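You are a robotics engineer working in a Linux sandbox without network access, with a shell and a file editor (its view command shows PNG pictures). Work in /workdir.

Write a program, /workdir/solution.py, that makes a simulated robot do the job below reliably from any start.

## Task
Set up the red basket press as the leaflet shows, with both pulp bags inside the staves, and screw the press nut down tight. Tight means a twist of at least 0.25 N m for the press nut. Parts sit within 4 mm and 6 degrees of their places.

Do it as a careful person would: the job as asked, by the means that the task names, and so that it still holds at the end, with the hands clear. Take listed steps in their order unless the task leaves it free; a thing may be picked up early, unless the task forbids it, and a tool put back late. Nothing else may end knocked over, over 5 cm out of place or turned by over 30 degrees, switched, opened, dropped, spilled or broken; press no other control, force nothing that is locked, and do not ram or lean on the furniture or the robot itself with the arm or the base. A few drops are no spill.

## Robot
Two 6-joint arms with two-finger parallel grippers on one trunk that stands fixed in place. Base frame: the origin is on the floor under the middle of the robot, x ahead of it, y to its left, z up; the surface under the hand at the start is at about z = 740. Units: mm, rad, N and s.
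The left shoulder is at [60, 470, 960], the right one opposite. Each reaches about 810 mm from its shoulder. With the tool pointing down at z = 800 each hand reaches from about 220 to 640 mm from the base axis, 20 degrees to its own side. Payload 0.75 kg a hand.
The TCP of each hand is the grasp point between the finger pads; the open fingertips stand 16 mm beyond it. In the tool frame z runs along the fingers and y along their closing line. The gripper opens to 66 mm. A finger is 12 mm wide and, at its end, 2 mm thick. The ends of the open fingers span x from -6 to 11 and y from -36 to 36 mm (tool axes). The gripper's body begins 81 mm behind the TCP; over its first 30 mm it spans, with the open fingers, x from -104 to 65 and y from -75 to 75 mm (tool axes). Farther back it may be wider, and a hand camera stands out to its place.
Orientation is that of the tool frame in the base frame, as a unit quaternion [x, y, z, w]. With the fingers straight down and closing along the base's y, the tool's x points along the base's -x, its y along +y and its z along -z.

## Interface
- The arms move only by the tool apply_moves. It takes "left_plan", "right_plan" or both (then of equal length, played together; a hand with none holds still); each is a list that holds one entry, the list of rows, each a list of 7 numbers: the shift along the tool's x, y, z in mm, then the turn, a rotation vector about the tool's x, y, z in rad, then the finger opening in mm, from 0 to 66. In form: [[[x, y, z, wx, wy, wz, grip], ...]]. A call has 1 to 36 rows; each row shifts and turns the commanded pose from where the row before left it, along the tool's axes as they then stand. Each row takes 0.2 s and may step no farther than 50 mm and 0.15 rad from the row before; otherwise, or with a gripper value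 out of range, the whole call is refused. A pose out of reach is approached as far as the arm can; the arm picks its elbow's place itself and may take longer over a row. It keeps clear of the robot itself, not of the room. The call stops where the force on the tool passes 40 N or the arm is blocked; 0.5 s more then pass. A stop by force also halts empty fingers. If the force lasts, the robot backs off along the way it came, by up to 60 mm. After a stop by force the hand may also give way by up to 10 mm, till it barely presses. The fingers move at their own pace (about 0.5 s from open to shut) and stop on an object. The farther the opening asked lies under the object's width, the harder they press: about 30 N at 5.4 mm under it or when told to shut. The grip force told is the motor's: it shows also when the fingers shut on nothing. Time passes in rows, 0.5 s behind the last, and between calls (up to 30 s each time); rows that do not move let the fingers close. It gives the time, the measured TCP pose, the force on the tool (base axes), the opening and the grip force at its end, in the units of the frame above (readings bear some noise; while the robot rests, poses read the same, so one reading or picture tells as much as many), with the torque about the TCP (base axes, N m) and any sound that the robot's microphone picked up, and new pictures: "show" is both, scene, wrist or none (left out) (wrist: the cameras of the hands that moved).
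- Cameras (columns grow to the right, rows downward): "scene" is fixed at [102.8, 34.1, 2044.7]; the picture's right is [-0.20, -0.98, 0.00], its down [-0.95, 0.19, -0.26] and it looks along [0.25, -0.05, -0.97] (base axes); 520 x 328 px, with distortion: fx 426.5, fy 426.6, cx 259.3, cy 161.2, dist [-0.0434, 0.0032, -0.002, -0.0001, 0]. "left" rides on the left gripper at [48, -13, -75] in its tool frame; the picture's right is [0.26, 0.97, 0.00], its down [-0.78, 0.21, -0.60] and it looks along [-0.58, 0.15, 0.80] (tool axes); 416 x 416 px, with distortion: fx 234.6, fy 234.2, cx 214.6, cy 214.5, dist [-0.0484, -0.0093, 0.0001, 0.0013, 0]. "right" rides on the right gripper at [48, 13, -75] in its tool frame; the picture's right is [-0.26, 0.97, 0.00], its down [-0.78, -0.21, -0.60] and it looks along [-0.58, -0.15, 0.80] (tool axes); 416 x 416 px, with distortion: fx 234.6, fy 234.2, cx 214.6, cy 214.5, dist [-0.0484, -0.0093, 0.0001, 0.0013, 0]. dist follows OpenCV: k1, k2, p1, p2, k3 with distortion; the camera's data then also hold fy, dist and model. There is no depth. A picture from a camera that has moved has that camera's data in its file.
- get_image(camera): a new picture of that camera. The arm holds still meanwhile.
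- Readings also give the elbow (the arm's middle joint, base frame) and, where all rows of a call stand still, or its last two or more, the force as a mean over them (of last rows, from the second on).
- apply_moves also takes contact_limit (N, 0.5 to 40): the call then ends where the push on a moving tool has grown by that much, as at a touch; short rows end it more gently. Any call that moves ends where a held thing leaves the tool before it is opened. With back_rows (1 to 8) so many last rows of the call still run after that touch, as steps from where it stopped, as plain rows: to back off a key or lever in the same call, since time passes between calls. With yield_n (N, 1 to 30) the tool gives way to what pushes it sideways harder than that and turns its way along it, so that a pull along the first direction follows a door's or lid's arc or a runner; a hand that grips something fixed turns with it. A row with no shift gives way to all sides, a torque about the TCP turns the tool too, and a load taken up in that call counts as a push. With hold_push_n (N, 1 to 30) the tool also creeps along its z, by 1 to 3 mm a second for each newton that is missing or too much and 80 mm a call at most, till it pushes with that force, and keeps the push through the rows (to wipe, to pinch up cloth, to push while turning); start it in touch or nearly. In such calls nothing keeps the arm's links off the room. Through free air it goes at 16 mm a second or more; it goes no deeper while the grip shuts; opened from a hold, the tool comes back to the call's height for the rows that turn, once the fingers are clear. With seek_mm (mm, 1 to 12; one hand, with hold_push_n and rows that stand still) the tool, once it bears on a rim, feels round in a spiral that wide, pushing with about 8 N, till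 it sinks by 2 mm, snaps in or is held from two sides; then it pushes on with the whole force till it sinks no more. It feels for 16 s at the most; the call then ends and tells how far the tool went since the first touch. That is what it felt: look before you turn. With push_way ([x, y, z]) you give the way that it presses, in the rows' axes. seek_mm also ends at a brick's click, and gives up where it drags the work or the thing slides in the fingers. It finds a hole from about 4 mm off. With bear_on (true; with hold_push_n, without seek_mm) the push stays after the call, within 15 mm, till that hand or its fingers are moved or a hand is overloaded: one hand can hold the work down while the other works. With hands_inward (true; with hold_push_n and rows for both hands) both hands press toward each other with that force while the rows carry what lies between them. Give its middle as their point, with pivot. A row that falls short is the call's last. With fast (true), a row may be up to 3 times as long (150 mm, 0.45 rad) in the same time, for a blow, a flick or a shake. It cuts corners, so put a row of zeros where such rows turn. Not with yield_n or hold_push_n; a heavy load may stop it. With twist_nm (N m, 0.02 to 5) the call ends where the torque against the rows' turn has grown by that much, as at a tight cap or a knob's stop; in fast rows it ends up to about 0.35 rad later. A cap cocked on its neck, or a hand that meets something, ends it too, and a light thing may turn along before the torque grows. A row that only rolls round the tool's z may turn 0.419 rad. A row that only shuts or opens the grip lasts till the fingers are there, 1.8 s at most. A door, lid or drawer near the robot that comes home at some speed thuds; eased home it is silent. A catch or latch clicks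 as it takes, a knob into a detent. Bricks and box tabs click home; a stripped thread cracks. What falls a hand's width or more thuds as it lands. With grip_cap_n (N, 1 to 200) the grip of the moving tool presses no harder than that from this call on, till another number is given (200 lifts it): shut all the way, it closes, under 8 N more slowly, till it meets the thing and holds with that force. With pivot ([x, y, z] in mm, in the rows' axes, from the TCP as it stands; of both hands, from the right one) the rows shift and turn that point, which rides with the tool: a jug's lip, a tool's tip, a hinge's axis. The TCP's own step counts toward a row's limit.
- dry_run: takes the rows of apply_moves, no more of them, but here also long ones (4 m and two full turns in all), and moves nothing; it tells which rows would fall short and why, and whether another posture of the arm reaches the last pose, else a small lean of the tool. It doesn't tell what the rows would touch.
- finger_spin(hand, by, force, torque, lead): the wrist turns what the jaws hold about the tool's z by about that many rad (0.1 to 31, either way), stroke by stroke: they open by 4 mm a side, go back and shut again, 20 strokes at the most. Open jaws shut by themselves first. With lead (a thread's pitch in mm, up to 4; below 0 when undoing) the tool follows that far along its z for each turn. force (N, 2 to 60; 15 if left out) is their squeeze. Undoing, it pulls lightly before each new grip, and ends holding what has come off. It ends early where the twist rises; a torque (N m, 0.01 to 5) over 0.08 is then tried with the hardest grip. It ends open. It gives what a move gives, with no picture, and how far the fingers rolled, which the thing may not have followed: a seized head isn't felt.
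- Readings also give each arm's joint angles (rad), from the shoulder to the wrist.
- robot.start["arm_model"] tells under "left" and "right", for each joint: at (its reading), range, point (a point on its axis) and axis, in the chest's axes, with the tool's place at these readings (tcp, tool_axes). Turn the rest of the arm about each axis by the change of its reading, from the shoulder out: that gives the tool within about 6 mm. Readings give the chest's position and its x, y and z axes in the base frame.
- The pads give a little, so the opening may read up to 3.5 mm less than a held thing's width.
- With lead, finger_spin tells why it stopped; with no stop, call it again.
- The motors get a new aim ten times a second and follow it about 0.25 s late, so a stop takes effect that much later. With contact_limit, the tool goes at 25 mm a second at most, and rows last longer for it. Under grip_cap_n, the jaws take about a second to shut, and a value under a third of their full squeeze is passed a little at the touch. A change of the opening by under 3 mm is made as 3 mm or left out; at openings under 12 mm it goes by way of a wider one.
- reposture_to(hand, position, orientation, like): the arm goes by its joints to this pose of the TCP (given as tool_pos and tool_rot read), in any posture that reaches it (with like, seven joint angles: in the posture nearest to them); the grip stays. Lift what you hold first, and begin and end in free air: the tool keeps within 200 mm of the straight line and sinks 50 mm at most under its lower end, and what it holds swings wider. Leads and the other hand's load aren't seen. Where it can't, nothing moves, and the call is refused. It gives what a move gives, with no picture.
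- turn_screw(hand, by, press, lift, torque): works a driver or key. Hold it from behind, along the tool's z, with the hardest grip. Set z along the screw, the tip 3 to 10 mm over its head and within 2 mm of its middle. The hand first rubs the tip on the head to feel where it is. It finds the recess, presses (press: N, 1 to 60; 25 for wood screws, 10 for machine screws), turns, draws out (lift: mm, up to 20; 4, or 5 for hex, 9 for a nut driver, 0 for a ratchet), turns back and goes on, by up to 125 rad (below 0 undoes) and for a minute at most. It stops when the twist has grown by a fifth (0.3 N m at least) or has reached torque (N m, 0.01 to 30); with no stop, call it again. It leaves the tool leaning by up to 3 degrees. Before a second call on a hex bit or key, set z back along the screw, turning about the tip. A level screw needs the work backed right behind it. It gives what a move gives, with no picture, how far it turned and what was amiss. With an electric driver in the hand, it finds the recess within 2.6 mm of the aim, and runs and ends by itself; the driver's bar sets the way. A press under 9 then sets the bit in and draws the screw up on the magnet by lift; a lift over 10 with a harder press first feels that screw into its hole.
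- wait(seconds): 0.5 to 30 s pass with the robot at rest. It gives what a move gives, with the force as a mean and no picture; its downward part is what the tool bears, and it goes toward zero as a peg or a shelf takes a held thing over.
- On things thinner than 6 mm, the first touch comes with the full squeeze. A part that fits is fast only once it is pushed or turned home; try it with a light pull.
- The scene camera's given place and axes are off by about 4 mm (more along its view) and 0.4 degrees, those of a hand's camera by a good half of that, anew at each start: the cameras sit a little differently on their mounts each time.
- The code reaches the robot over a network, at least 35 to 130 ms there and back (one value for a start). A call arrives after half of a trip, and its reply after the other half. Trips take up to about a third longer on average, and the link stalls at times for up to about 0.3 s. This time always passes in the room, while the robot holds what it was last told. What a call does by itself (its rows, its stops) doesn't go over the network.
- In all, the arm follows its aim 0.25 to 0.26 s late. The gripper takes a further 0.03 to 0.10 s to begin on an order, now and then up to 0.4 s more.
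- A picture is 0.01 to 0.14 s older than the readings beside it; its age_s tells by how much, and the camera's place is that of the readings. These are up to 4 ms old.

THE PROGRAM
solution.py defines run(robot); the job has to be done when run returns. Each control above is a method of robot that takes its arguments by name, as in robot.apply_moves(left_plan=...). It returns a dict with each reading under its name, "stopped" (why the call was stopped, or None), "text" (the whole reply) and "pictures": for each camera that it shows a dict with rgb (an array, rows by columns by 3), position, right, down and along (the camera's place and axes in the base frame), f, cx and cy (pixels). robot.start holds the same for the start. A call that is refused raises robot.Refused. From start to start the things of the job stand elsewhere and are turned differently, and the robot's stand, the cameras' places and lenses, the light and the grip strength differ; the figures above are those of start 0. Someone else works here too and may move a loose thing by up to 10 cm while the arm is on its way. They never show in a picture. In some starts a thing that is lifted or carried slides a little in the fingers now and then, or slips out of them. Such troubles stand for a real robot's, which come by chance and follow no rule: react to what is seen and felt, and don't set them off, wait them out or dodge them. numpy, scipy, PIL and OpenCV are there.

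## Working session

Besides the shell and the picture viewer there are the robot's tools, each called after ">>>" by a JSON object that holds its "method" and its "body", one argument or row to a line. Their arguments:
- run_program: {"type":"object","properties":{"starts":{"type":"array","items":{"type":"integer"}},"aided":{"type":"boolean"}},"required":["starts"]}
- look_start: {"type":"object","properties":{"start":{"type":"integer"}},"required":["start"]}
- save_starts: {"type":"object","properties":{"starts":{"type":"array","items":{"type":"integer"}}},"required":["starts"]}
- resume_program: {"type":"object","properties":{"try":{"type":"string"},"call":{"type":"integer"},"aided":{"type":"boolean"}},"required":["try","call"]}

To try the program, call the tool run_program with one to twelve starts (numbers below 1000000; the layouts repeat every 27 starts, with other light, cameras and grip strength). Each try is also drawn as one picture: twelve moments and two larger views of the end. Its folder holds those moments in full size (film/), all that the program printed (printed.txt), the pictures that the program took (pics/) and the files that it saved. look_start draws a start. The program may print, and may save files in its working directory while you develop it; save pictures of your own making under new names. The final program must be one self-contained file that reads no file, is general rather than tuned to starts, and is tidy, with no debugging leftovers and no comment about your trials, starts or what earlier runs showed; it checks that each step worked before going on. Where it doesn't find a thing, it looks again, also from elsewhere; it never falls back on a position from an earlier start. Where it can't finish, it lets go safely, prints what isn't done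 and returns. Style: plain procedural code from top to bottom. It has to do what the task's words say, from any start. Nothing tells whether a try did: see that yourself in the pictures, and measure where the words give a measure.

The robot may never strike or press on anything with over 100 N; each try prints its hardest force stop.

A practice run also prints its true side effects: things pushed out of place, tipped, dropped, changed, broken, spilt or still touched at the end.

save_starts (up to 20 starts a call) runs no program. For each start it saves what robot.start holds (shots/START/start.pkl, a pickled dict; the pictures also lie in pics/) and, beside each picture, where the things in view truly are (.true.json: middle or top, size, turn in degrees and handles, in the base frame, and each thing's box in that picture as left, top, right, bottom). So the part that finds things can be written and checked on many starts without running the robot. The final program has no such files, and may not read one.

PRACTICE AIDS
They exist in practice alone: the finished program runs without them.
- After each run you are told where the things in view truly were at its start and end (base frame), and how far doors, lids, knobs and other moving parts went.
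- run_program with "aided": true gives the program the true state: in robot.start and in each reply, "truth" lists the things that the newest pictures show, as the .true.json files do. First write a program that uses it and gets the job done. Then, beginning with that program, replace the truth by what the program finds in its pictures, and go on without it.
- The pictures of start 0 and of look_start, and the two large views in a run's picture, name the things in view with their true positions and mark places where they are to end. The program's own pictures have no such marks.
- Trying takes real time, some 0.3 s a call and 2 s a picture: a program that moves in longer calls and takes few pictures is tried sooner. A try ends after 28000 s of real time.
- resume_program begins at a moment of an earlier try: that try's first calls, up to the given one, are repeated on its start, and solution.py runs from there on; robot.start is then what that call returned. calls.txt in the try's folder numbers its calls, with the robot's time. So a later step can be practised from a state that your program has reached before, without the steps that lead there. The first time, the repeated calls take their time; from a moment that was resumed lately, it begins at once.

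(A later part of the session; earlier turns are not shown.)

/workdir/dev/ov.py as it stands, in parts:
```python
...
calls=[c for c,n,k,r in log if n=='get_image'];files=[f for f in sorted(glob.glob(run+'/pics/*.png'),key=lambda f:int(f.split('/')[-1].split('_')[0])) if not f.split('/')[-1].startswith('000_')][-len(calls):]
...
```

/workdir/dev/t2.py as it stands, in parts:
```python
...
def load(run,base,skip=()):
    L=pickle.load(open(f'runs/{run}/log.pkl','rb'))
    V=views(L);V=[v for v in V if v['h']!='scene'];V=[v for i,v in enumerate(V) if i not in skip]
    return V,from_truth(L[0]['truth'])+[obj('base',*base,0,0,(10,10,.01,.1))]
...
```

```bash
cd /workdir; cat dev/src/7_grips.py dev/src/8_handling.py dev/src/9_run.py; cat dev/m2.py dev/m4.py dev/trace.py dev/build.py
```

```text
# ---------------------------------------------------------------- grips

TILTS = np.arange(-40, 86, 5) * DEG
HANDOVER_COST = 2.0


def grip_set(kind, x, y, z, heading, tilt, width, cost):
    """Tool poses in the part's frame that put the pads at these points, less those where the hand would meet the part."""
    x, y, z, heading, tilt, width, cost = np.broadcast_arrays(x, y, z, heading, tilt, width, cost)
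    T = shift(x, y, z) @ pointing(heading, tilt) @ shift(*-PAD)
    fits = np.ones(len(T), bool)
    for hand in HANDS:
        centres, radii = hand_balls(hand, width + 3.0)
        fits &= (distance_to(KINDS[kind], apply(T, centres).reshape(-1, 3)).reshape(len(T), -1) - 1.2 * radii).min(1) > 0
    return some(dict(T=T, width=width, cost=cost), fits)


def some(grips, which):
    return {key: value[which] for key, value in grips.items()}


def stave_grips():
    narrow, tilt, depth = combinations([0, 1], TILTS, [6, 10, 15, 22, 30, 45, 55])
    cost = 3 * narrow + 2 * np.abs(tilt) + 0.6 * np.maximum(14 - depth, 0)
    return grip_set('stave', 0, 0, STAVE_LENGTH - depth, (1 - narrow) * PI / 2, tilt, 10.0 + 11 * narrow, cost)


def bag_grips():
    end, turned, tilt, offset, depth = combinations([1, -1], [0, 1], TILTS[8:-3], [14, 17, 20, 24], [10, 15])
    thickness = np.sqrt(45.2 ** 2 - (offset - 8 * np.sin(tilt) - 5 * np.cos(tilt)) ** 2) - 8.2
    cost = 0.4 * (offset - 14) + 2 * tilt + 0.3 * (15 - depth) + 2 * turned
    return grip_set('bag', 8.2 + thickness / 2, end * offset, BAG_HEIGHT - depth, turned * PI - end * PI / 2,
                    tilt * (1 - 2 * turned), thickness, cost)


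GRIPS = {'stave': stave_grips(), 'bag': bag_grips()}


def variants(name, T):
    """The poses that look the same as T."""
    return T @ spin('z', np.arange(0, 2 * PI - 0.01, kind_of(name)['period'] or PI / 12))


def strain(q):
    """A toll for a nearly straight elbow or wrist and for joints near their ends."""
    return 12 * np.maximum(0.85 - q[..., 2], 0) + 8 * np.maximum(0.5 - q[..., 4], 0) + 10 * np.maximum(0.15 - joint_room(q), 0)


def way_costs(hand, way, width, slack, but):
    """The cost of each of n ways (steps x n tool poses) for fingers that are open by slack, and shut at its first pose."""
    cost = np.where(reachable(hand, way).all(0), strain(joints_for(hand, way)).max(0), np.inf)
    room = np.where(cost < np.inf, np.inf, 0)
    for T, extra in [(way[0], 0)] + [(step, slack) for step in way]:
        k = room > 1.5
        room[k] = np.minimum(room[k], hand_room(hand, T[k], np.minimum(width[k] + extra, 66), but))
    return cost + np.where(room > 1.5, 0.25 * np.maximum(7 - room, 0) ** 2, np.inf)


def best_of(cost, grips):
    """For each grip, the least of the costs over the part's variants, and which variant that is."""
    cost = cost.reshape(-1, len(grips['T']))
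    return cost.min(0), cost.argmin(0)


def hover_height(name, T):
    """How far above these tool poses the fingers are well clear of the part."""
    top = apply(where(name), kind_of(name)['points'])[:, 2].max()
    return top + 26 - apply(T, [PAD])[..., 0, 2]


def pick_costs(hand, name, grips):
    """For each grip, the cost of picking the part up where it lies, and the turn of the part's frame that goes with it."""
    turns = variants(name, np.eye(4))
    T = (where(name) @ turns[:, None] @ grips['T']).reshape(-1, 4, 4)
    way = shift(z=np.outer([0, 0.3, 0.6, 1], hover_height(name, T))) @ T
    cost, k = best_of(way_costs(hand, way, np.tile(grips['width'], len(turns)), 14, [name]), grips)
    return cost, turns[k]


def place_costs(hand, name, grips, goal, way):
    """For each grip, the cost of setting the part down along offsets in the goal's frame, and the part's turn there."""
    turns = variants(name, np.eye(4))
    T = goal @ shift(*np.transpose(way))[:, None] @ (turns[:, None] @ grips['T']).reshape(-1, 4, 4)
    cost, k = best_of(way_costs(hand, T, np.tile(grips['width'], len(turns)), 6, [name]), grips)
    return cost, turns[k]


def direct_plan(name, goal, way, hands=HANDS):
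    """The cheapest way for one hand to take the part to the goal."""
    grips, plans = GRIPS[name.split()[0]], []
    for hand in hands:
        (there, turn), (here, start) = place_costs(hand, name, grips, goal, way), pick_costs(hand, name, grips)
        cost = grips['cost'] + here + there
        k = cost.argmin()
        plans.append(dict(cost=cost[k], name=name, hand=hand, grip=start[k] @ grips['T'][k], width=grips['width'][k],
                          turn=turn[k] @ inverse(start[k])))
    return min(plans, key=lambda plan: plan['cost'])


def hands_apart(giver, give, taker, take, gap):
    """The clearance between a hand at the pose give and the other one on its way to each of the poses take."""
    (a, ra), (b, rb) = hand_balls(giver, gap), hand_balls(taker, gap)
    b = apply(inverse(give) @ take[:, None] @ shift(z=np.array([0.0, -20, -45])), b).reshape(len(take), -1, 3)
    return (norm(b[:, :, None] - a, axis=3) - np.tile(rb, 3)[:, None] - ra).min((1, 2))


def meeting_pose(name, giver, give, take):
    """A pose in the air at which one hand can pass the part to the other."""
    x, y, z, yaw, lean, roll = RANDOM.uniform([300, -80, 900, -PI, -0.8, -0.5], [470, 120, 1000, PI, 0.8, 0.5], (4000, 6)).T
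    poses = shift(x, y, z) @ spin('z', yaw) @ spin('x', lean) @ spin('y', roll)
    cost, joints = 1.5 * (np.abs(lean) + np.abs(roll)) + (z - 900) / 100, {}
    for hand, grip in ((giver, give), (OTHER[giver], take)):
        way = poses @ grip @ shift(z=np.array([[0.0], [-55]]))
        joints[hand] = q = joints_for(hand, way)
        cost = cost + np.where(reachable(hand, way).all(0), strain(q).max(0) + 0.4 * np.abs(q[0, :, 3:]).sum(1), np.inf)
    for k in np.argsort(cost)[:20]:
        (a, ra), (b, rb) = arm_balls(giver, joints[giver][0, k]), arm_balls(OTHER[giver], joints[OTHER[giver]][1, k])
        apart = (norm(a[:, None] - b, axis=2) - ra[:, None] - rb).min()
        if cost[k] < np.inf and apart > 12 and min(arm_room(h, joints[h][:, k], [OTHER[h], name]).min() for h in HANDS) > 25:
            return poses[k]
    return None


def handover_plan(name, goal, way, giver):
    """The cheapest way for one hand to take a stave by its middle and the other to take it on to the goal."""
    grips, taker = GRIPS['stave'], OTHER[giver]
    low = some(grips, apply(grips['T'], [PAD])[:, 0, 2] < STAVE_LENGTH - 40)
    (there, turn), (here, start) = place_costs(taker, name, grips, goal, way), pick_costs(giver, name, low)
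    there, here = there + grips['cost'], here + 0.2 * low['cost']
    plans = []
    for i in [i for i in np.argsort(here)[:12] if here[i] < np.inf]:
        flip, k = combinations([0, 1], np.argsort(there)[:8])
        takes = start[i] @ spin('z', PI * flip) @ grips['T'][k]
        room = hands_apart(giver, start[i] @ low['T'][i], taker, takes, 30)
        cost = here[i] + there[k] + np.where(room > 6, 0.3 * np.maximum(20 - room, 0), np.inf)
        plans += [(cost[j], i, k[j], flip[j]) for j in np.flatnonzero(cost < np.inf)]
    for cost, i, k, flip in sorted(plans)[:12]:
        first = start[i] @ spin('z', PI * flip)
        meeting = meeting_pose(name, giver, start[i] @ low['T'][i], first @ grips['T'][k])
        if meeting is not None:
            return dict(cost=cost + HANDOVER_COST, name=name, hand=giver, grip=start[i] @ low['T'][i], width=low['width'][i],
                        turn=turn[k] @ inverse(first), meeting=meeting, take=first @ grips['T'][k], take_width=grips['width'][k])
    return dict(cost=np.inf)


# ---------------------------------------------------------------- picking up and setting down

def grip_spread(name, along, turn):
    """The covariance of a held part that may have slid between the pads."""
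    return spread([along, 0.3 * along, along, 0.4 * turn, turn, 0.4 * turn], inverse(THINGS[name]['T']) @ shift(*PAD))


def take_hold(hand, name, grip, width, force=200):
    """Goes in a straight line to the grip and shuts the fingers on the part, which they centre."""
    glide(hand, where(name) @ grip)
    require(norm(settle(hand, where(name) @ grip, tries=3)) < 4.5, f'the fingers did not get round the {name}')
    off = to_twist(shift(*-PAD) @ inverse(where(hand)) @ where(name) @ grip @ shift(*PAD))
    set_grip(hand, 0, grip_cap_n=force)
    log('  shut', hand, name, ARMS[hand]['gap'], width, off, NOW['reply'][hand + '_grasp_force'])  #D
    require(abs(ARMS[hand]['gap'] + 1 - width) < 4.5, f'the fingers did not shut on the {name}')
    put(name, hand, shift(*PAD) @ from_twist(off * [1, 0, 1, 0, 1, 0]) @ shift(*-PAD) @ inverse(grip), np.zeros((6, 6)))
    loosen(name, grip_spread(name, 2, 0.05))
    ARMS[hand]['held width'] = ARMS[hand]['gap']


def pick(plan, force=200):
    """Looks at the part from above its grip, takes it and lifts it."""
    hand, name, grip, width = plan['hand'], plan['name'], plan['grip'], plan['width']
    above = shift(z=hover_height(name, where(name) @ grip))
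    travel(hand, joints_for(hand, above @ where(name) @ grip), grip=min(width + 14, 66))
    require(observe(look(hand), name), f'the {name} is not where it was')
    settle(hand, shift(z=-8) @ above @ where(name) @ grip, within=2.5)
    take_hold(hand, name, grip, width, force)
    glide(hand, above @ where(hand))


def hand_over(plan):
    """Passes the part to the other hand in the air."""
    name, giver, taker = plan['name'], plan['hand'], OTHER[plan['hand']]
    back = shift(z=-55)
    carry(name, plan['meeting'])
    travel(taker, joints_for(taker, where(name) @ plan['take'] @ back), grip=plan['take_width'] + 22)
    require(observe(look(taker), name, grip_spread(name, 2, 0.05)), f'the {name} is not in the hand as it was')
    take_hold(taker, name, plan['take'], plan['take_width'])
    set_grip(giver, plan['width'] + 22)
    glide(giver, where(giver) @ back)


def tool_pose_for(name, T):
    """Where the hand has to be for the part that it holds to be at T."""
    return T @ inverse(THINGS[name]['T'])


def carry(name, T):
    hand = THINGS[name]['parent']
    travel(hand, joints_for(hand, tool_pose_for(name, T)))


def bring(name, T, point=(0, 0, 0), within=0.8, tries=5):
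    """Takes a held part in a straight line to T and corrects till a point of it is there. Gives the miss."""
    hand = THINGS[name]['parent']
    glide(hand, tool_pose_for(name, T))
    return settle(hand, tool_pose_for(name, T), apply(THINGS[name]['T'], point), within, tries)


def let_go(name, parent, slack=6):
    hand = THINGS[name]['parent']
    put(name, parent, inverse(where(parent)) @ where(name), spread([2, 2, 2, 0.03, 0.03, 0.05]))
    set_grip(hand, ARMS[hand]['held width'] + slack + 2)


# ---------------------------------------------------------------- the staves

SOCKETS = spin('z', np.arange(12) * PI / 6) @ shift(SOCKET_RADIUS, 0, FLOOR)
STAVE_WAY = [(0, 0, 8), (0, 0, 22), (0, 0, 36), (16, 0, 48)]


def socket_order():
    """An order in which the hand has room at every socket, found by taking the full ring apart in thought."""
    def cost(k):
        return min((place_costs(hand, f'stave in {k}', GRIPS['stave'], where('base') @ SOCKETS[k], STAVE_WAY)[0]
                    + GRIPS['stave']['cost']).min() + HANDOVER_COST * (hand != nearest) for hand in HANDS)
    nearest = min(HANDS, key=lambda hand: norm(where('rack')[:3, 3] - SHOULDER[hand]))
    for k in range(12):
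        put(f'stave in {k}', 'base', SOCKETS[k], np.zeros((6, 6)))
    costs, order = {k: cost(k) for k in range(12)}, []
    while costs:
        k = min(costs, key=costs.get)
        log('  socket', k, costs[k])  #D
        del costs[k]
        forget(f'stave in {k}')
        order.insert(0, k)
        costs.update({j: cost(j) for j in ((k - 1) % 12, (k + 1) % 12) if j in costs})
    return order


def stave_plan(socket):
    """The stave to take next, the rack being emptied from the side of the hand that reaches it, and how."""
    goal, plans = where('base') @ SOCKETS[socket], []
    hand = min(HANDS, key=lambda h: norm(where('rack')[:3, 3] - SHOULDER[h]))
    for name in sorted(children('rack'), key=lambda s: abs(where(s)[1, 3] - SHOULDER[hand][1]) + 0.1 * where(s)[0, 3]):
        plans += [direct_plan(name, goal, STAVE_WAY)]
        if plans[-1]['cost'] > HANDOVER_COST + 1.5:
            plans += [handover_plan(name, goal, STAVE_WAY, hand)]
        if min(plan['cost'] for plan in plans) < 4 + len(plans):
            break
    return min(plans, key=lambda plan: plan['cost'])


def begin(robot):
    begin_beliefs(robot.start)
    NOW.update({'robot': robot, 'unknown up to': TABLE + 170})
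    for arm in ARMS.values():
        arm.update(aim=arm['q'], grip=66.0)
def resume(robot, path):
    restore(path); NOW.update(robot=robot); note_readings(robot.start)
def brief(plan):
    t = lambda G: 't%d d%d' % (round(np.arccos(-G[2, 2]) / DEG * -np.sign(G[2, 0] + 1e-9)), round(110 - apply(G, PAD)[2]))
    log('PLAN', plan['name'], plan['hand'], 'cost %.1f' % plan['cost'], t(plan['grip']), plan['width'], *((t(plan['take']), plan['take_width'], plan['meeting'][:3, 3]) if 'take' in plan else ()))
def bag(name, side):
    way = [(0, 0, 1), (0, 0, 32), (15, 0, 48)]
    plan = direct_plan(name, where('base') @ spin('z', side) @ shift(z=FLOOR), way); brief(plan)
    pick(plan, 15)
    hand = plan['hand']; goal = lambda o: where('base') @ spin('z', side) @ shift(z=FLOOR) @ shift(*o) @ plan['turn']
    travel(hand, joints_for(hand, tool_pose_for(name, goal(way[2]))))
    observe(look(hand), name, grip_spread(name, 1, .02))
    bring(name, goal(way[1]), (27, 0, 0), 1.2)
    bring(name, goal(way[0]), (27, 0, 0), tries=1)
    let_go(name, 'base'); glide(hand, shift(z=45) @ where(hand))
    observe(look(hand), name); log(name, to_twist(THINGS[name]['T']))
def fetch(k):
    plan = stave_plan(k); brief(plan); name = plan['name']
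    pick(plan)
    if 'take' in plan: hand_over(plan)
    hand = THINGS[name]['parent']; goal = lambda o: where('base') @ SOCKETS[k] @ shift(*o) @ plan['turn']
    travel(hand, joints_for(hand, tool_pose_for(name, goal(STAVE_WAY[-1]))))
    observe(look(hand), name, grip_spread(name, 1, .02))
    bring(name, goal(STAVE_WAY[2]), within=2)
    v = look_at(OTHER[hand], apply(goal((0, 0, 0)), [[x, y, z] for x in (-7, 7) for y in (-12, 12) for z in (27, 45, 80)]), 170, but=[name])
    if v: observe(v, name)
    NOW.update(job=(k, name, plan['turn'])); checkpoint('hover')
    return True
def main(robot):
    resume(robot, '/workdir/runs/010_start1/ck/bag0054.gz')
    bag('bag 1', 0)
    NOW['order'] = socket_order(); checkpoint('bags')
    fetch(NOW['order'][0])
def run(robot): traced(robot, main)
def resume(robot, path):
    restore(path); NOW.update(robot=robot); note_readings(robot.start)
def state(tag):
    k, name, turn = NOW['job']; v = to_twist(inverse(where('base') @ SOCKETS[k]) @ where(name) @ inverse(turn))
    log('== ', tag, (v * [1, 1, 1, 57.3, 57.3, 57.3]).round(1))
def main(robot):
    resume(robot, '/workdir/runs/013_start1/ck/hover0090.gz')
    k, name, turn = NOW['job']; hand = THINGS[name]['parent']; goal = lambda o: where('base') @ SOCKETS[k] @ shift(*o) @ turn
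    state('start')
    bring(name, goal((0, 0, 31))); state('near')
    observe(look(OTHER[hand]), name); state('seen')
    bring(name, goal((0, 0, 29))); state('near'); checkpoint('near')
    down = inverse(where(hand))[:3, :3] @ [0, 0, -1]
    r = send(hand, [ARMS[hand]['aim']] * 3, 0, hold_push_n=6, seek_mm=4, push_way=list(map(float, down))); log(r['text'][:700]); state('seek')
    observe(look(OTHER[hand]), name, grip_spread(name, 2, .05)); state('seen')
def run(robot): traced(robot, main)
import pickle, os, time, copy, gzip
np.set_printoptions(precision=2, suppress=True, linewidth=170)
TRACE = dict(file=None, calls=0, fits=[])
def log(*a):
    if TRACE['file']: print(*a, file=TRACE['file'], flush=True)
def trace_fit(view, name, fit):
    if fit is None: log('   fit', view['name'], name, None); return
    log('   fit', view['name'], name, 'n=%d sh=%.2f m=%.2f s=%.1f' % (fit['count'], fit['share'], fit['match'], fit['surprise']), fit['twist'] * [1, 1, 1, 57.3, 57.3, 57.3], '' if convincing(fit) else 'NO')
    TRACE['fits'].append((TRACE['calls'], view['name'], name, fit['uv'].astype(np.float32), convincing(fit)))
def trace_search(view, name, T, fit, merit):
    TRACE.setdefault('search', []).append((view['name'], name, T, fit['match'], fit['count'], merit, fit['uv']))
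def trace_move(hand, rows, options, reply):
    a = ARMS[hand]
    log('   move#%d' % TRACE['calls'], hand, len(rows), 'lag', ((a['aim'] - a['q']) * 1000).round(1), 'at', where(hand)[:3, 3].round(1), 'F', np.array(reply[hand + '_ft_force']), 'gap', reply[hand + '_finger_gap'], options or '', ('STOP ' + str(reply['stopped'])) if reply['stopped'] else '')
class Tap:
    def __init__(s, robot): s.robot = robot; s.start = robot.start; s.Refused = robot.Refused; s.log = []
    def __getattr__(s, name):
        def call(**k):
            r = getattr(s.robot, name)(**k); TRACE['calls'] += 1
            s.log.append((TRACE['calls'], name, k, {a: b for a, b in r.items() if a != 'pictures'}))
            if r.get('pictures'): checkpoint('pic', r); log('  picture #%d' % TRACE['calls'], list(r['pictures']))
            t = r.get('text', '')
            if name != 'apply_moves' and name != 'get_image' or 'sound' in t or 'heard' in t: log('   text:', ' | '.join(l for l in t.splitlines() if not l.startswith(('left_', 'right_', 'chest', 't:'))))
            return r
        return call
def checkpoint(tag, reply=None):
    now = {k: v for k, v in NOW.items() if k not in ('robot', 'reply', 'cov', 'views')}
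    pics = {k: dict(p, rgb=None) for k, p in reply['pictures'].items()} if reply else None
    with gzip.open('ck/%s%04d.gz' % (tag, TRACE['calls']), 'wb', 1) as f: pickle.dump((THINGS, ARMS, now, NOW['cov'] if tag != 'pic' else NOW['cov'].astype(np.float32), pics, TRACE['calls']), f)
    if tag != 'pic': log('CHECKPOINT', tag, TRACE['calls'])
def restore(path):
    t, a, n, cov, pics, calls = pickle.load(gzip.open(path))
    THINGS.clear(); THINGS.update(t); ARMS.clear(); ARMS.update(a); NOW.update(n, cov=cov.astype(float)); TRACE['calls'] = calls
    return pics
def traced(robot, main):
    os.makedirs('ck', exist_ok=True); TRACE.update(file=open('log.txt', 'w'), calls=0, fits=[]); tap = Tap(robot); t0 = time.time(); c0 = time.process_time()
    try: main(tap)
    except Exception:
        import traceback; log(traceback.format_exc()); print(traceback.format_exc()[-600:])
    finally:
        log('END calls', TRACE['calls'], 'real %.0f cpu %.0f' % (time.time() - t0, time.process_time() - c0)); checkpoint('end')
        pickle.dump((tap.log, TRACE['fits']), open('calls.pkl', 'wb'))
"""usage: build.py [final] [main.py]  -> solution.py (dev build keeps #D lines and adds dev/trace.py)"""
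import sys,glob,re
final='final' in sys.argv[1:];extra=[a for a in sys.argv[1:] if a.endswith('.py')]
def source(final=False,extra=()):
    s=''.join(open(f).read() for f in sorted(glob.glob('/workdir/dev/src/*.py')))
    if final: return ''.join(l for l in s.splitlines(True) if not l.rstrip().endswith('#D'))
    return s+'\n\n'+open('/workdir/dev/trace.py').read()+''.join('\n\n'+open(f).read() for f in extra)
if __name__=='__main__':
    s=source(final,extra);compile(s,'solution.py','exec');open('/workdir/solution.py','w').write(s);print(len(s.splitlines()),'lines')
```

```bash
cd /workdir; cat runs/014_start1/log.txt; python - <<'E'
import pickle
log,f=pickle.load(open('runs/014_start1/calls.pkl','rb'))
print(log[-2][3]['text'])
E
cat dev/ov.py; cat dev/dl.py
```

```text
==  start [ 4.  -4.  32.7 -2.1 -1.2  1.2]
   move#91 right 4 lag [ -5.6 -23.7  13.3  13.4  -5.4 -11.8] at [ 569.3 -112.   893.5] F [ 4.   2.2 -0.6] gap 9.1  
   move#92 right 1 lag [  5.3  20.8 -26.7 -12.1   9.3  16.9] at [ 569.9 -111.2  900. ] F [-3.9 -1.6 -0.1] gap 9.1  
   move#93 right 1 lag [ 3.3 10.9 -6.5 -2.1  2.5  4.1] at [ 571.2 -110.5  899.5] F [-5.2 -2.6  0. ] gap 9.1  
   settle right 2 [-0.15 -0.45  0.47]
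==  near [ 0.1  0.5 30.5 -0.4  0.5  0.1]
  picture #94 ['left']
   fit left base n=184 sh=0.20 m=0.61 s=2.1 [ 0.09 -0.17  0.45 -0.03 -0.06  0.02] 
   fit left rack None
   fit left stave 2 n=66 sh=0.32 m=0.75 s=3.7 [ 0.73 -0.86  0.75 -0.35 -0.17  0.12] 
==  seen [ 0.8 -0.3 31.1 -0.7  0.3  0.2]
   move#95 right 1 lag [ -6.  -18.9   8.7   0.2   0.4  -6.2] at [ 569.1 -110.   894.3] F [ 6.   3.3 -0.6] gap 9.1  
   move#96 right 1 lag [-3.  -8.6 -8.7 -2.7 -1.8  0.7] at [ 570.2 -111.7  900.4] F [-0.4 -0.9 -1.9] gap 9.1  
   move#97 right 1 lag [-3.6 14.4 -1.9  4.9  2.8 -7.5] at [ 573.1 -111.1  900.7] F [-3.5 -1.3 -0.4] gap 9.1  
   move#98 right 1 lag [  5.1 -23.7  10.    0.4  -8.    3.2] at [ 568.6 -112.6  891.7] F [ 5.8  2.2 -0.5] gap 9.1  
   move#99 right 1 lag [  3.3  19.8 -11.9  -1.    2.3   6.4] at [ 570.4 -111.9  900.6] F [-4.4 -2.9 -0.5] gap 9.1  
   move#100 right 1 lag [  3.2  12.6  15.5   3.6  -8.2 -12.2] at [ 570.  -111.1  899.4] F [0.3 0.3 2. ] gap 9.1  
   settle right 5 [ 0.32 -0.53 -1.78]
==  near [-0.3  0.5 30.8  0.1  0.2  0.2]
CHECKPOINT near 100
   move#101 right 3 lag [ 23.7  14.1 -50.6 -47.5  34.8  68.4] at [ 572.  -119.9  886.5] F [3.1 0.8 8.5] gap 9.1 {'hold_push_n': 6, 'seek_mm': 4, 'push_way': [-0.7078642636684312, 0.051038791800007956, 0.7045021120995628]} 
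t: 211.0
left_tool_pos: [573.1, -9.5, 864.1]
left_tool_rot: [0.132, 0.888, -0.408, 0.165]
left_ft_force: [-1.0, 1.8, 0.3]
left_mean force: [-2.03, 1.53, 0.76]
left_torque: [0.01, 0.02, 0.0]
left_finger_gap: 66.1
left_grasp_force: 0.2
left_joint angles: [0.6, 1.026, 0.0, 0.81, 0.881, 0.759, -0.188]
left_elbow: [297.0, 308.1, 1065.1]
right_tool_pos: [577.3, -114.7, 888.0]
right_tool_rot: [0.699, 0.597, 0.271, -0.285]
right_ft_force: [3.1, 0.8, 8.5]
right_mean force: [0.1, 0.24, 6.4]
right_torque: [0.12, 0.15, 0.03]
right_finger_gap: 9.1
right_grasp_force: 20.5
right_joint angles: [0.393, 0.85, 0.0, 1.016, 0.853, 1.049, 1.759]
right_elbow: [305.1, -368.8, 1113.0]
right joints allow a turn about
==  seek [ 2.4 -5.7 18.1  1.6 -0.2 -0.4]
  picture #102 ['left']
   fit left base n=188 sh=0.21 m=0.57 s=1.8 [ 0.3   0.16 -0.1  -0.02 -0.02  0.08] 
   fit left rack None
   fit left stave 2 n=55 sh=0.28 m=0.79 s=0.2 [-0.36  1.78  0.08  1.    0.24 -0.02] 
==  seen [ 2.  -4.  18.3  2.5  0.1 -0.4]
END calls 102 real 20 cpu 0
CHECKPOINT end 102
t: 211.0
left_tool_pos: [573.1, -9.5, 864.1]
left_tool_rot: [0.132, 0.888, -0.408, 0.165]
left_ft_force: [-1.0, 1.8, 0.3]
left_mean force: [-2.03, 1.53, 0.76]
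left_torque: [0.01, 0.02, 0.0]
left_finger_gap: 66.1
left_grasp_force: 0.2
left_joint angles: [0.6, 1.026, 0.0, 0.81, 0.881, 0.759, -0.188]
left_elbow: [297.0, 308.1, 1065.1]
right_tool_pos: [577.3, -114.7, 888.0]
right_tool_rot: [0.699, 0.597, 0.271, -0.285]
right_ft_force: [3.1, 0.8, 8.5]
right_mean force: [0.1, 0.24, 6.4]
right_torque: [0.12, 0.15, 0.03]
right_finger_gap: 9.1
right_grasp_force: 20.5
right_joint angles: [0.393, 0.85, 0.0, 1.016, 0.853, 1.049, 1.759]
right_elbow: [305.1, -368.8, 1113.0]
right joints allow a turn about the tool's z of: [1.222, -4.712]
the right tool went since the first touch: [1.3, -8.9, -3.4]
chest position: [-0.1, -0.1, 960.2]
chest axes: [[1.0, 0.0, 0.0002], [0.0, 1.0, 0.0], [-0.0002, 0.0, 1.0]]
"""ov.py RUN [-s scale] [-c cols] [-z name] calls... : fits drawn on the pictures (green ok, red not); -z zooms on that thing"""
import sys,pickle,glob,cv2,numpy as np
from PIL import Image
a=sys.argv[1:];run=glob.glob('/workdir/runs/'+a.pop(0)+'*')[0];o=dict(s=1.5,c=3,z=None,w=200,raw=0)
while a and a[0].startswith('-'): k=a.pop(0)[1:];v=a.pop(0);o[k]=v if k=='z' else float(v)
log,fits=pickle.load(open(run+'/calls.pkl','rb'))
calls=[c for c,n,k,r in log if n=='get_image'];files=[f for f in sorted(glob.glob(run+'/pics/*.png'),key=lambda f:int(f.split('/')[-1].split('_')[0])) if not f.split('/')[-1].startswith('000_')][-len(calls):]
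ims=[]
for c in map(int,a) if a else calls:
    f=files[calls.index(c)];rgb=np.array(Image.open(f).convert('RGB'));F=[x for x in fits if x[0]==c];sc=o['s'];off=np.zeros(2)
    if o['z']:
        Z=[x for x in F if x[2].startswith(o['z'])]
        if Z:
            w=int(o['w']);m=(Z[-1][3].min(0)+Z[-1][3].max(0))/2;off=np.clip(m-w/2,0,np.array(rgb.shape[1::-1])-w).astype(int);rgb=rgb[off[1]:off[1]+w,off[0]:off[0]+w]
    im=cv2.resize(rgb,None,fx=sc,fy=sc,interpolation=cv2.INTER_CUBIC)
    if not o['raw']:
      for _,cam,name,uv,ok in F:
        for u in uv-off: cv2.circle(im,(int((u[0]+.5)*sc*8-4),int((u[1]+.5)*sc*8-4)),5,(0,255,0) if ok else (255,0,255),-1,cv2.LINE_AA,3)
    if 'scene' not in f: im=np.ascontiguousarray(im[::-1,::-1])
    cv2.putText(im,'#%d %s'%(c,f.split('_')[-1][:-4]),(4,16),0,.55,(255,255,0),1,cv2.LINE_AA);ims.append(im)
cols=int(o['c']);h=max(i.shape[0] for i in ims);w=max(i.shape[1] for i in ims);W=np.zeros((h*((len(ims)+cols-1)//cols),w*min(cols,len(ims)),3),np.uint8)
for k,i in enumerate(ims): W[k//cols*h:k//cols*h+i.shape[0],k%cols*w:k%cols*w+i.shape[1]]=i
Image.fromarray(W).save('/workdir/tmp/m.png')
import sys,json,glob
sys.path.insert(0,'/workdir/dev')
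from build import source
exec(compile(source(),'/workdir/tmp/dev_src.py','exec'));open('/workdir/tmp/dev_src.py','w').write(source())
from PIL import Image
def tile(ims,cols,out='/workdir/tmp/m.png'):
    h=max(i.shape[0] for i in ims);w=max(i.shape[1] for i in ims);W=np.zeros((h*((len(ims)+cols-1)//cols),w*min(cols,len(ims)),3),np.uint8)
    for k,i in enumerate(ims): W[k//cols*h:k//cols*h+i.shape[0],k%cols*w:k%cols*w+i.shape[1]]=i
    Image.fromarray(W).save(out)
def overlay(rgb,pts,sc=2,text=''):
    im=cv2.resize(np.asarray(rgb).astype(np.uint8),None,fx=sc,fy=sc,interpolation=cv2.INTER_CUBIC)
    for uv,col in pts:
        for u in uv: cv2.circle(im,(int((u[0]+.5)*sc*8-4),int((u[1]+.5)*sc*8-4)),6,col,-1,cv2.LINE_AA,3)
    if rgb.shape[0]==rgb.shape[1]: im=np.ascontiguousarray(im[::-1,::-1])
    cv2.putText(im,text,(4,16),0,.55,(255,255,0),1,cv2.LINE_AA)
    return im
```

View /workdir/start0/pics/000_scene.png

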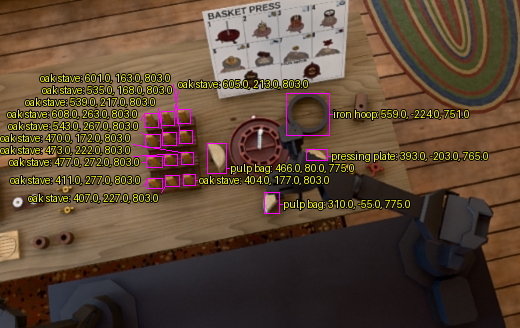

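```bash
cd /workdir; python dev/ov.py 014 -s 2 -c 2 -raw 1; ls runs/014_start1 runs/014_start1/film; cat runs/014_start1/calls.txt | tail -15
```

```text
runs/014_start1:
calls.pkl
calls.txt
ck
film
film.png
log.txt
pics
printed.txt
solution.py

runs/014_start1/film:
00_105s.png
01_112s.png
02_122s.png
03_129s.png
04_150s.png
05_159s.png
06_159s.png
07_169s.png
08_178s.png
09_189s.png
10_211s.png
11_211s.png
88 183.9 s apply_moves
89 188.9 s apply_moves
90 189.1 s get_image
91 190.5 s apply_moves
92 191.4 s apply_moves
93 192.2 s apply_moves
94 192.3 s get_image
95 193.3 s apply_moves
96 194.2 s apply_moves
97 195.0 s apply_moves
98 195.9 s apply_moves
99 196.7 s apply_moves
100 197.5 s apply_moves
101 211.0 s apply_moves
102 211.1 s get_image
```

View /workdir/tmp/m.png

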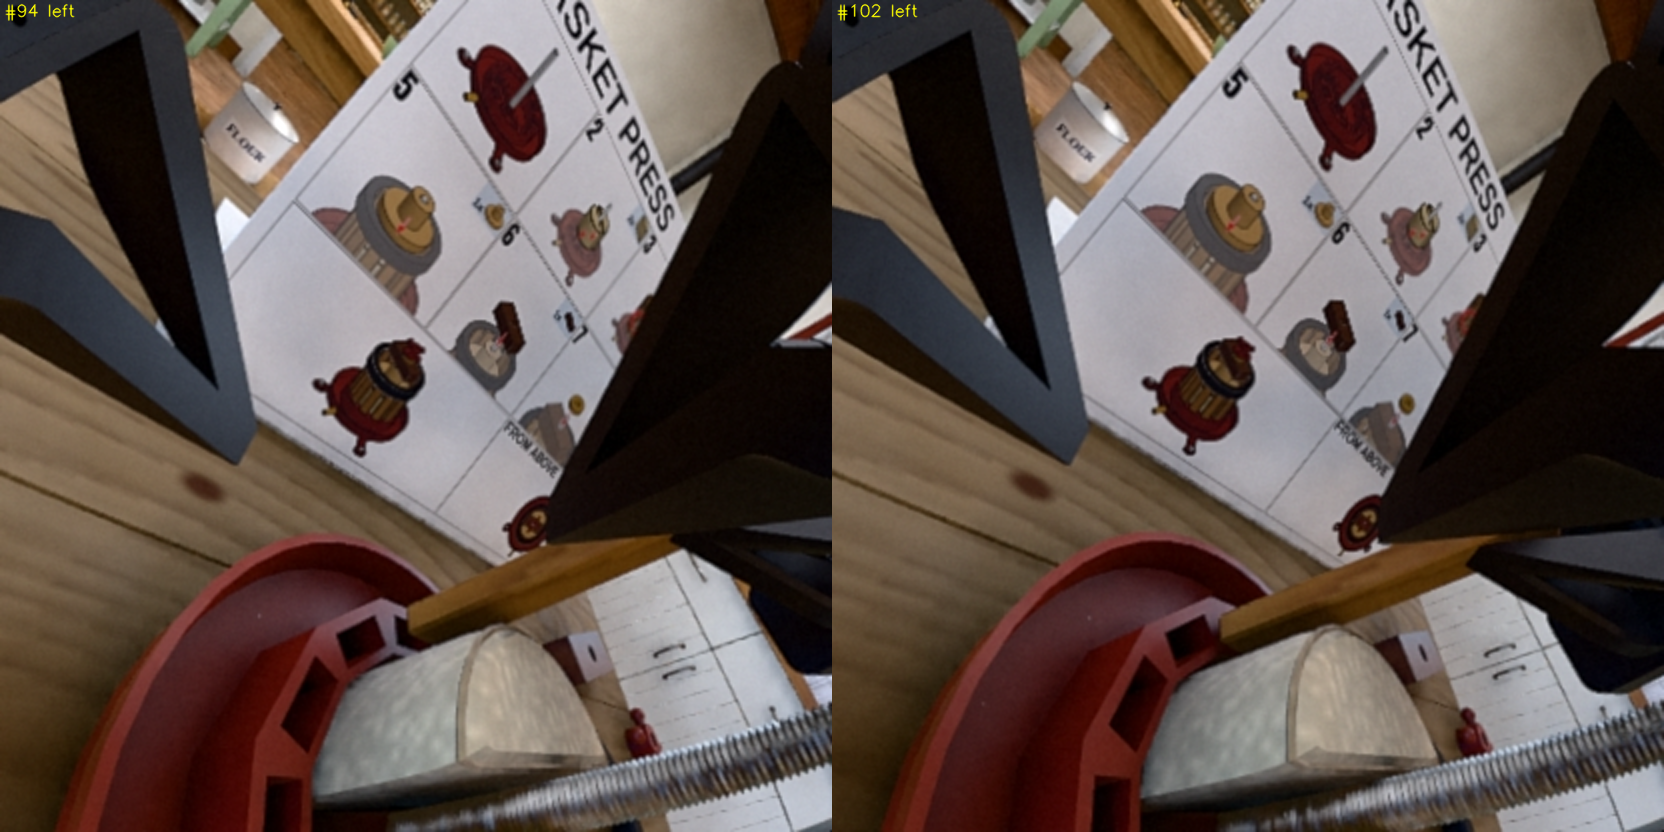

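```bash
cd /workdir; ls runs/013_start1/pics runs/014_start1/pics; cat dev/crop.py; python dev/ov.py 013 -s 1.2 -c 3 -raw 1
```

```text
runs/013_start1/pics:
071_left.json
071_left.png
073_right.json
073_right.png
081_right.json
081_right.png
089_right.json
089_right.png
094_right.json
094_right.png
107_right.json
107_right.png
115_left.json
115_left.png

runs/014_start1/pics:
116_left.json
116_left.png
120_left.json
120_left.png
129_left.json
129_left.png
import sys
from PIL import Image
# usage: out cols scale file:x0,y0,w,h ... (coords in the 180-degree-rotated picture)
out,cols,sc=sys.argv[1],int(sys.argv[2]),float(sys.argv[3]);ims=[]
for a in sys.argv[4:]:
    f,b=a.split(':');x,y,w,h=map(int,b.split(','));im=Image.open(f).convert('RGB')
    if im.size[0]==im.size[1]: im=im.rotate(180)
    ims.append(im.crop((x,y,x+w,y+h)).resize((int(w*sc),int(h*sc)),Image.BICUBIC))
w=max(i.size[0] for i in ims);h=max(i.size[1] for i in ims)
W=Image.new('RGB',(w*min(cols,len(ims)),h*((len(ims)+cols-1)//cols)))
for i,im in enumerate(ims): W.paste(im,((i%cols)*w,(i//cols)*h))
W.save(out)
```

View /workdir/tmp/m.png

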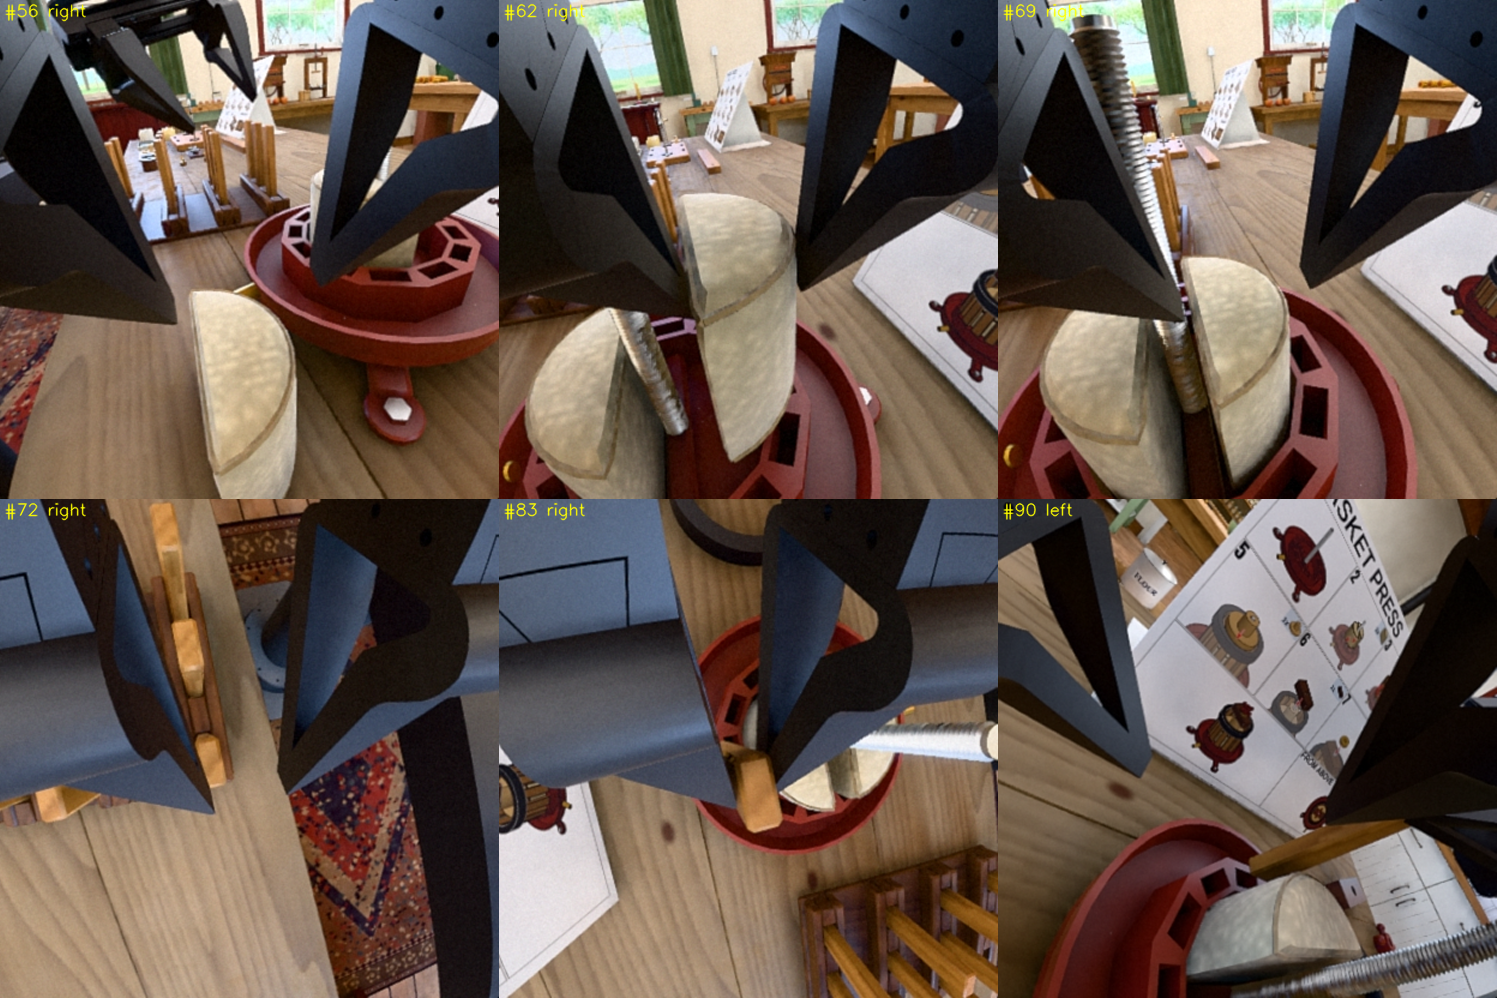

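```bash
cd /workdir; python dev/crop.py tmp/m.png 3 6 runs/013_start1/pics/107_right.png:170,195,90,90 runs/013_start1/pics/094_right.png:115,90,90,130 runs/014_start1/pics/120_left.png:165,265,90,90
```

```text
(no output)
```

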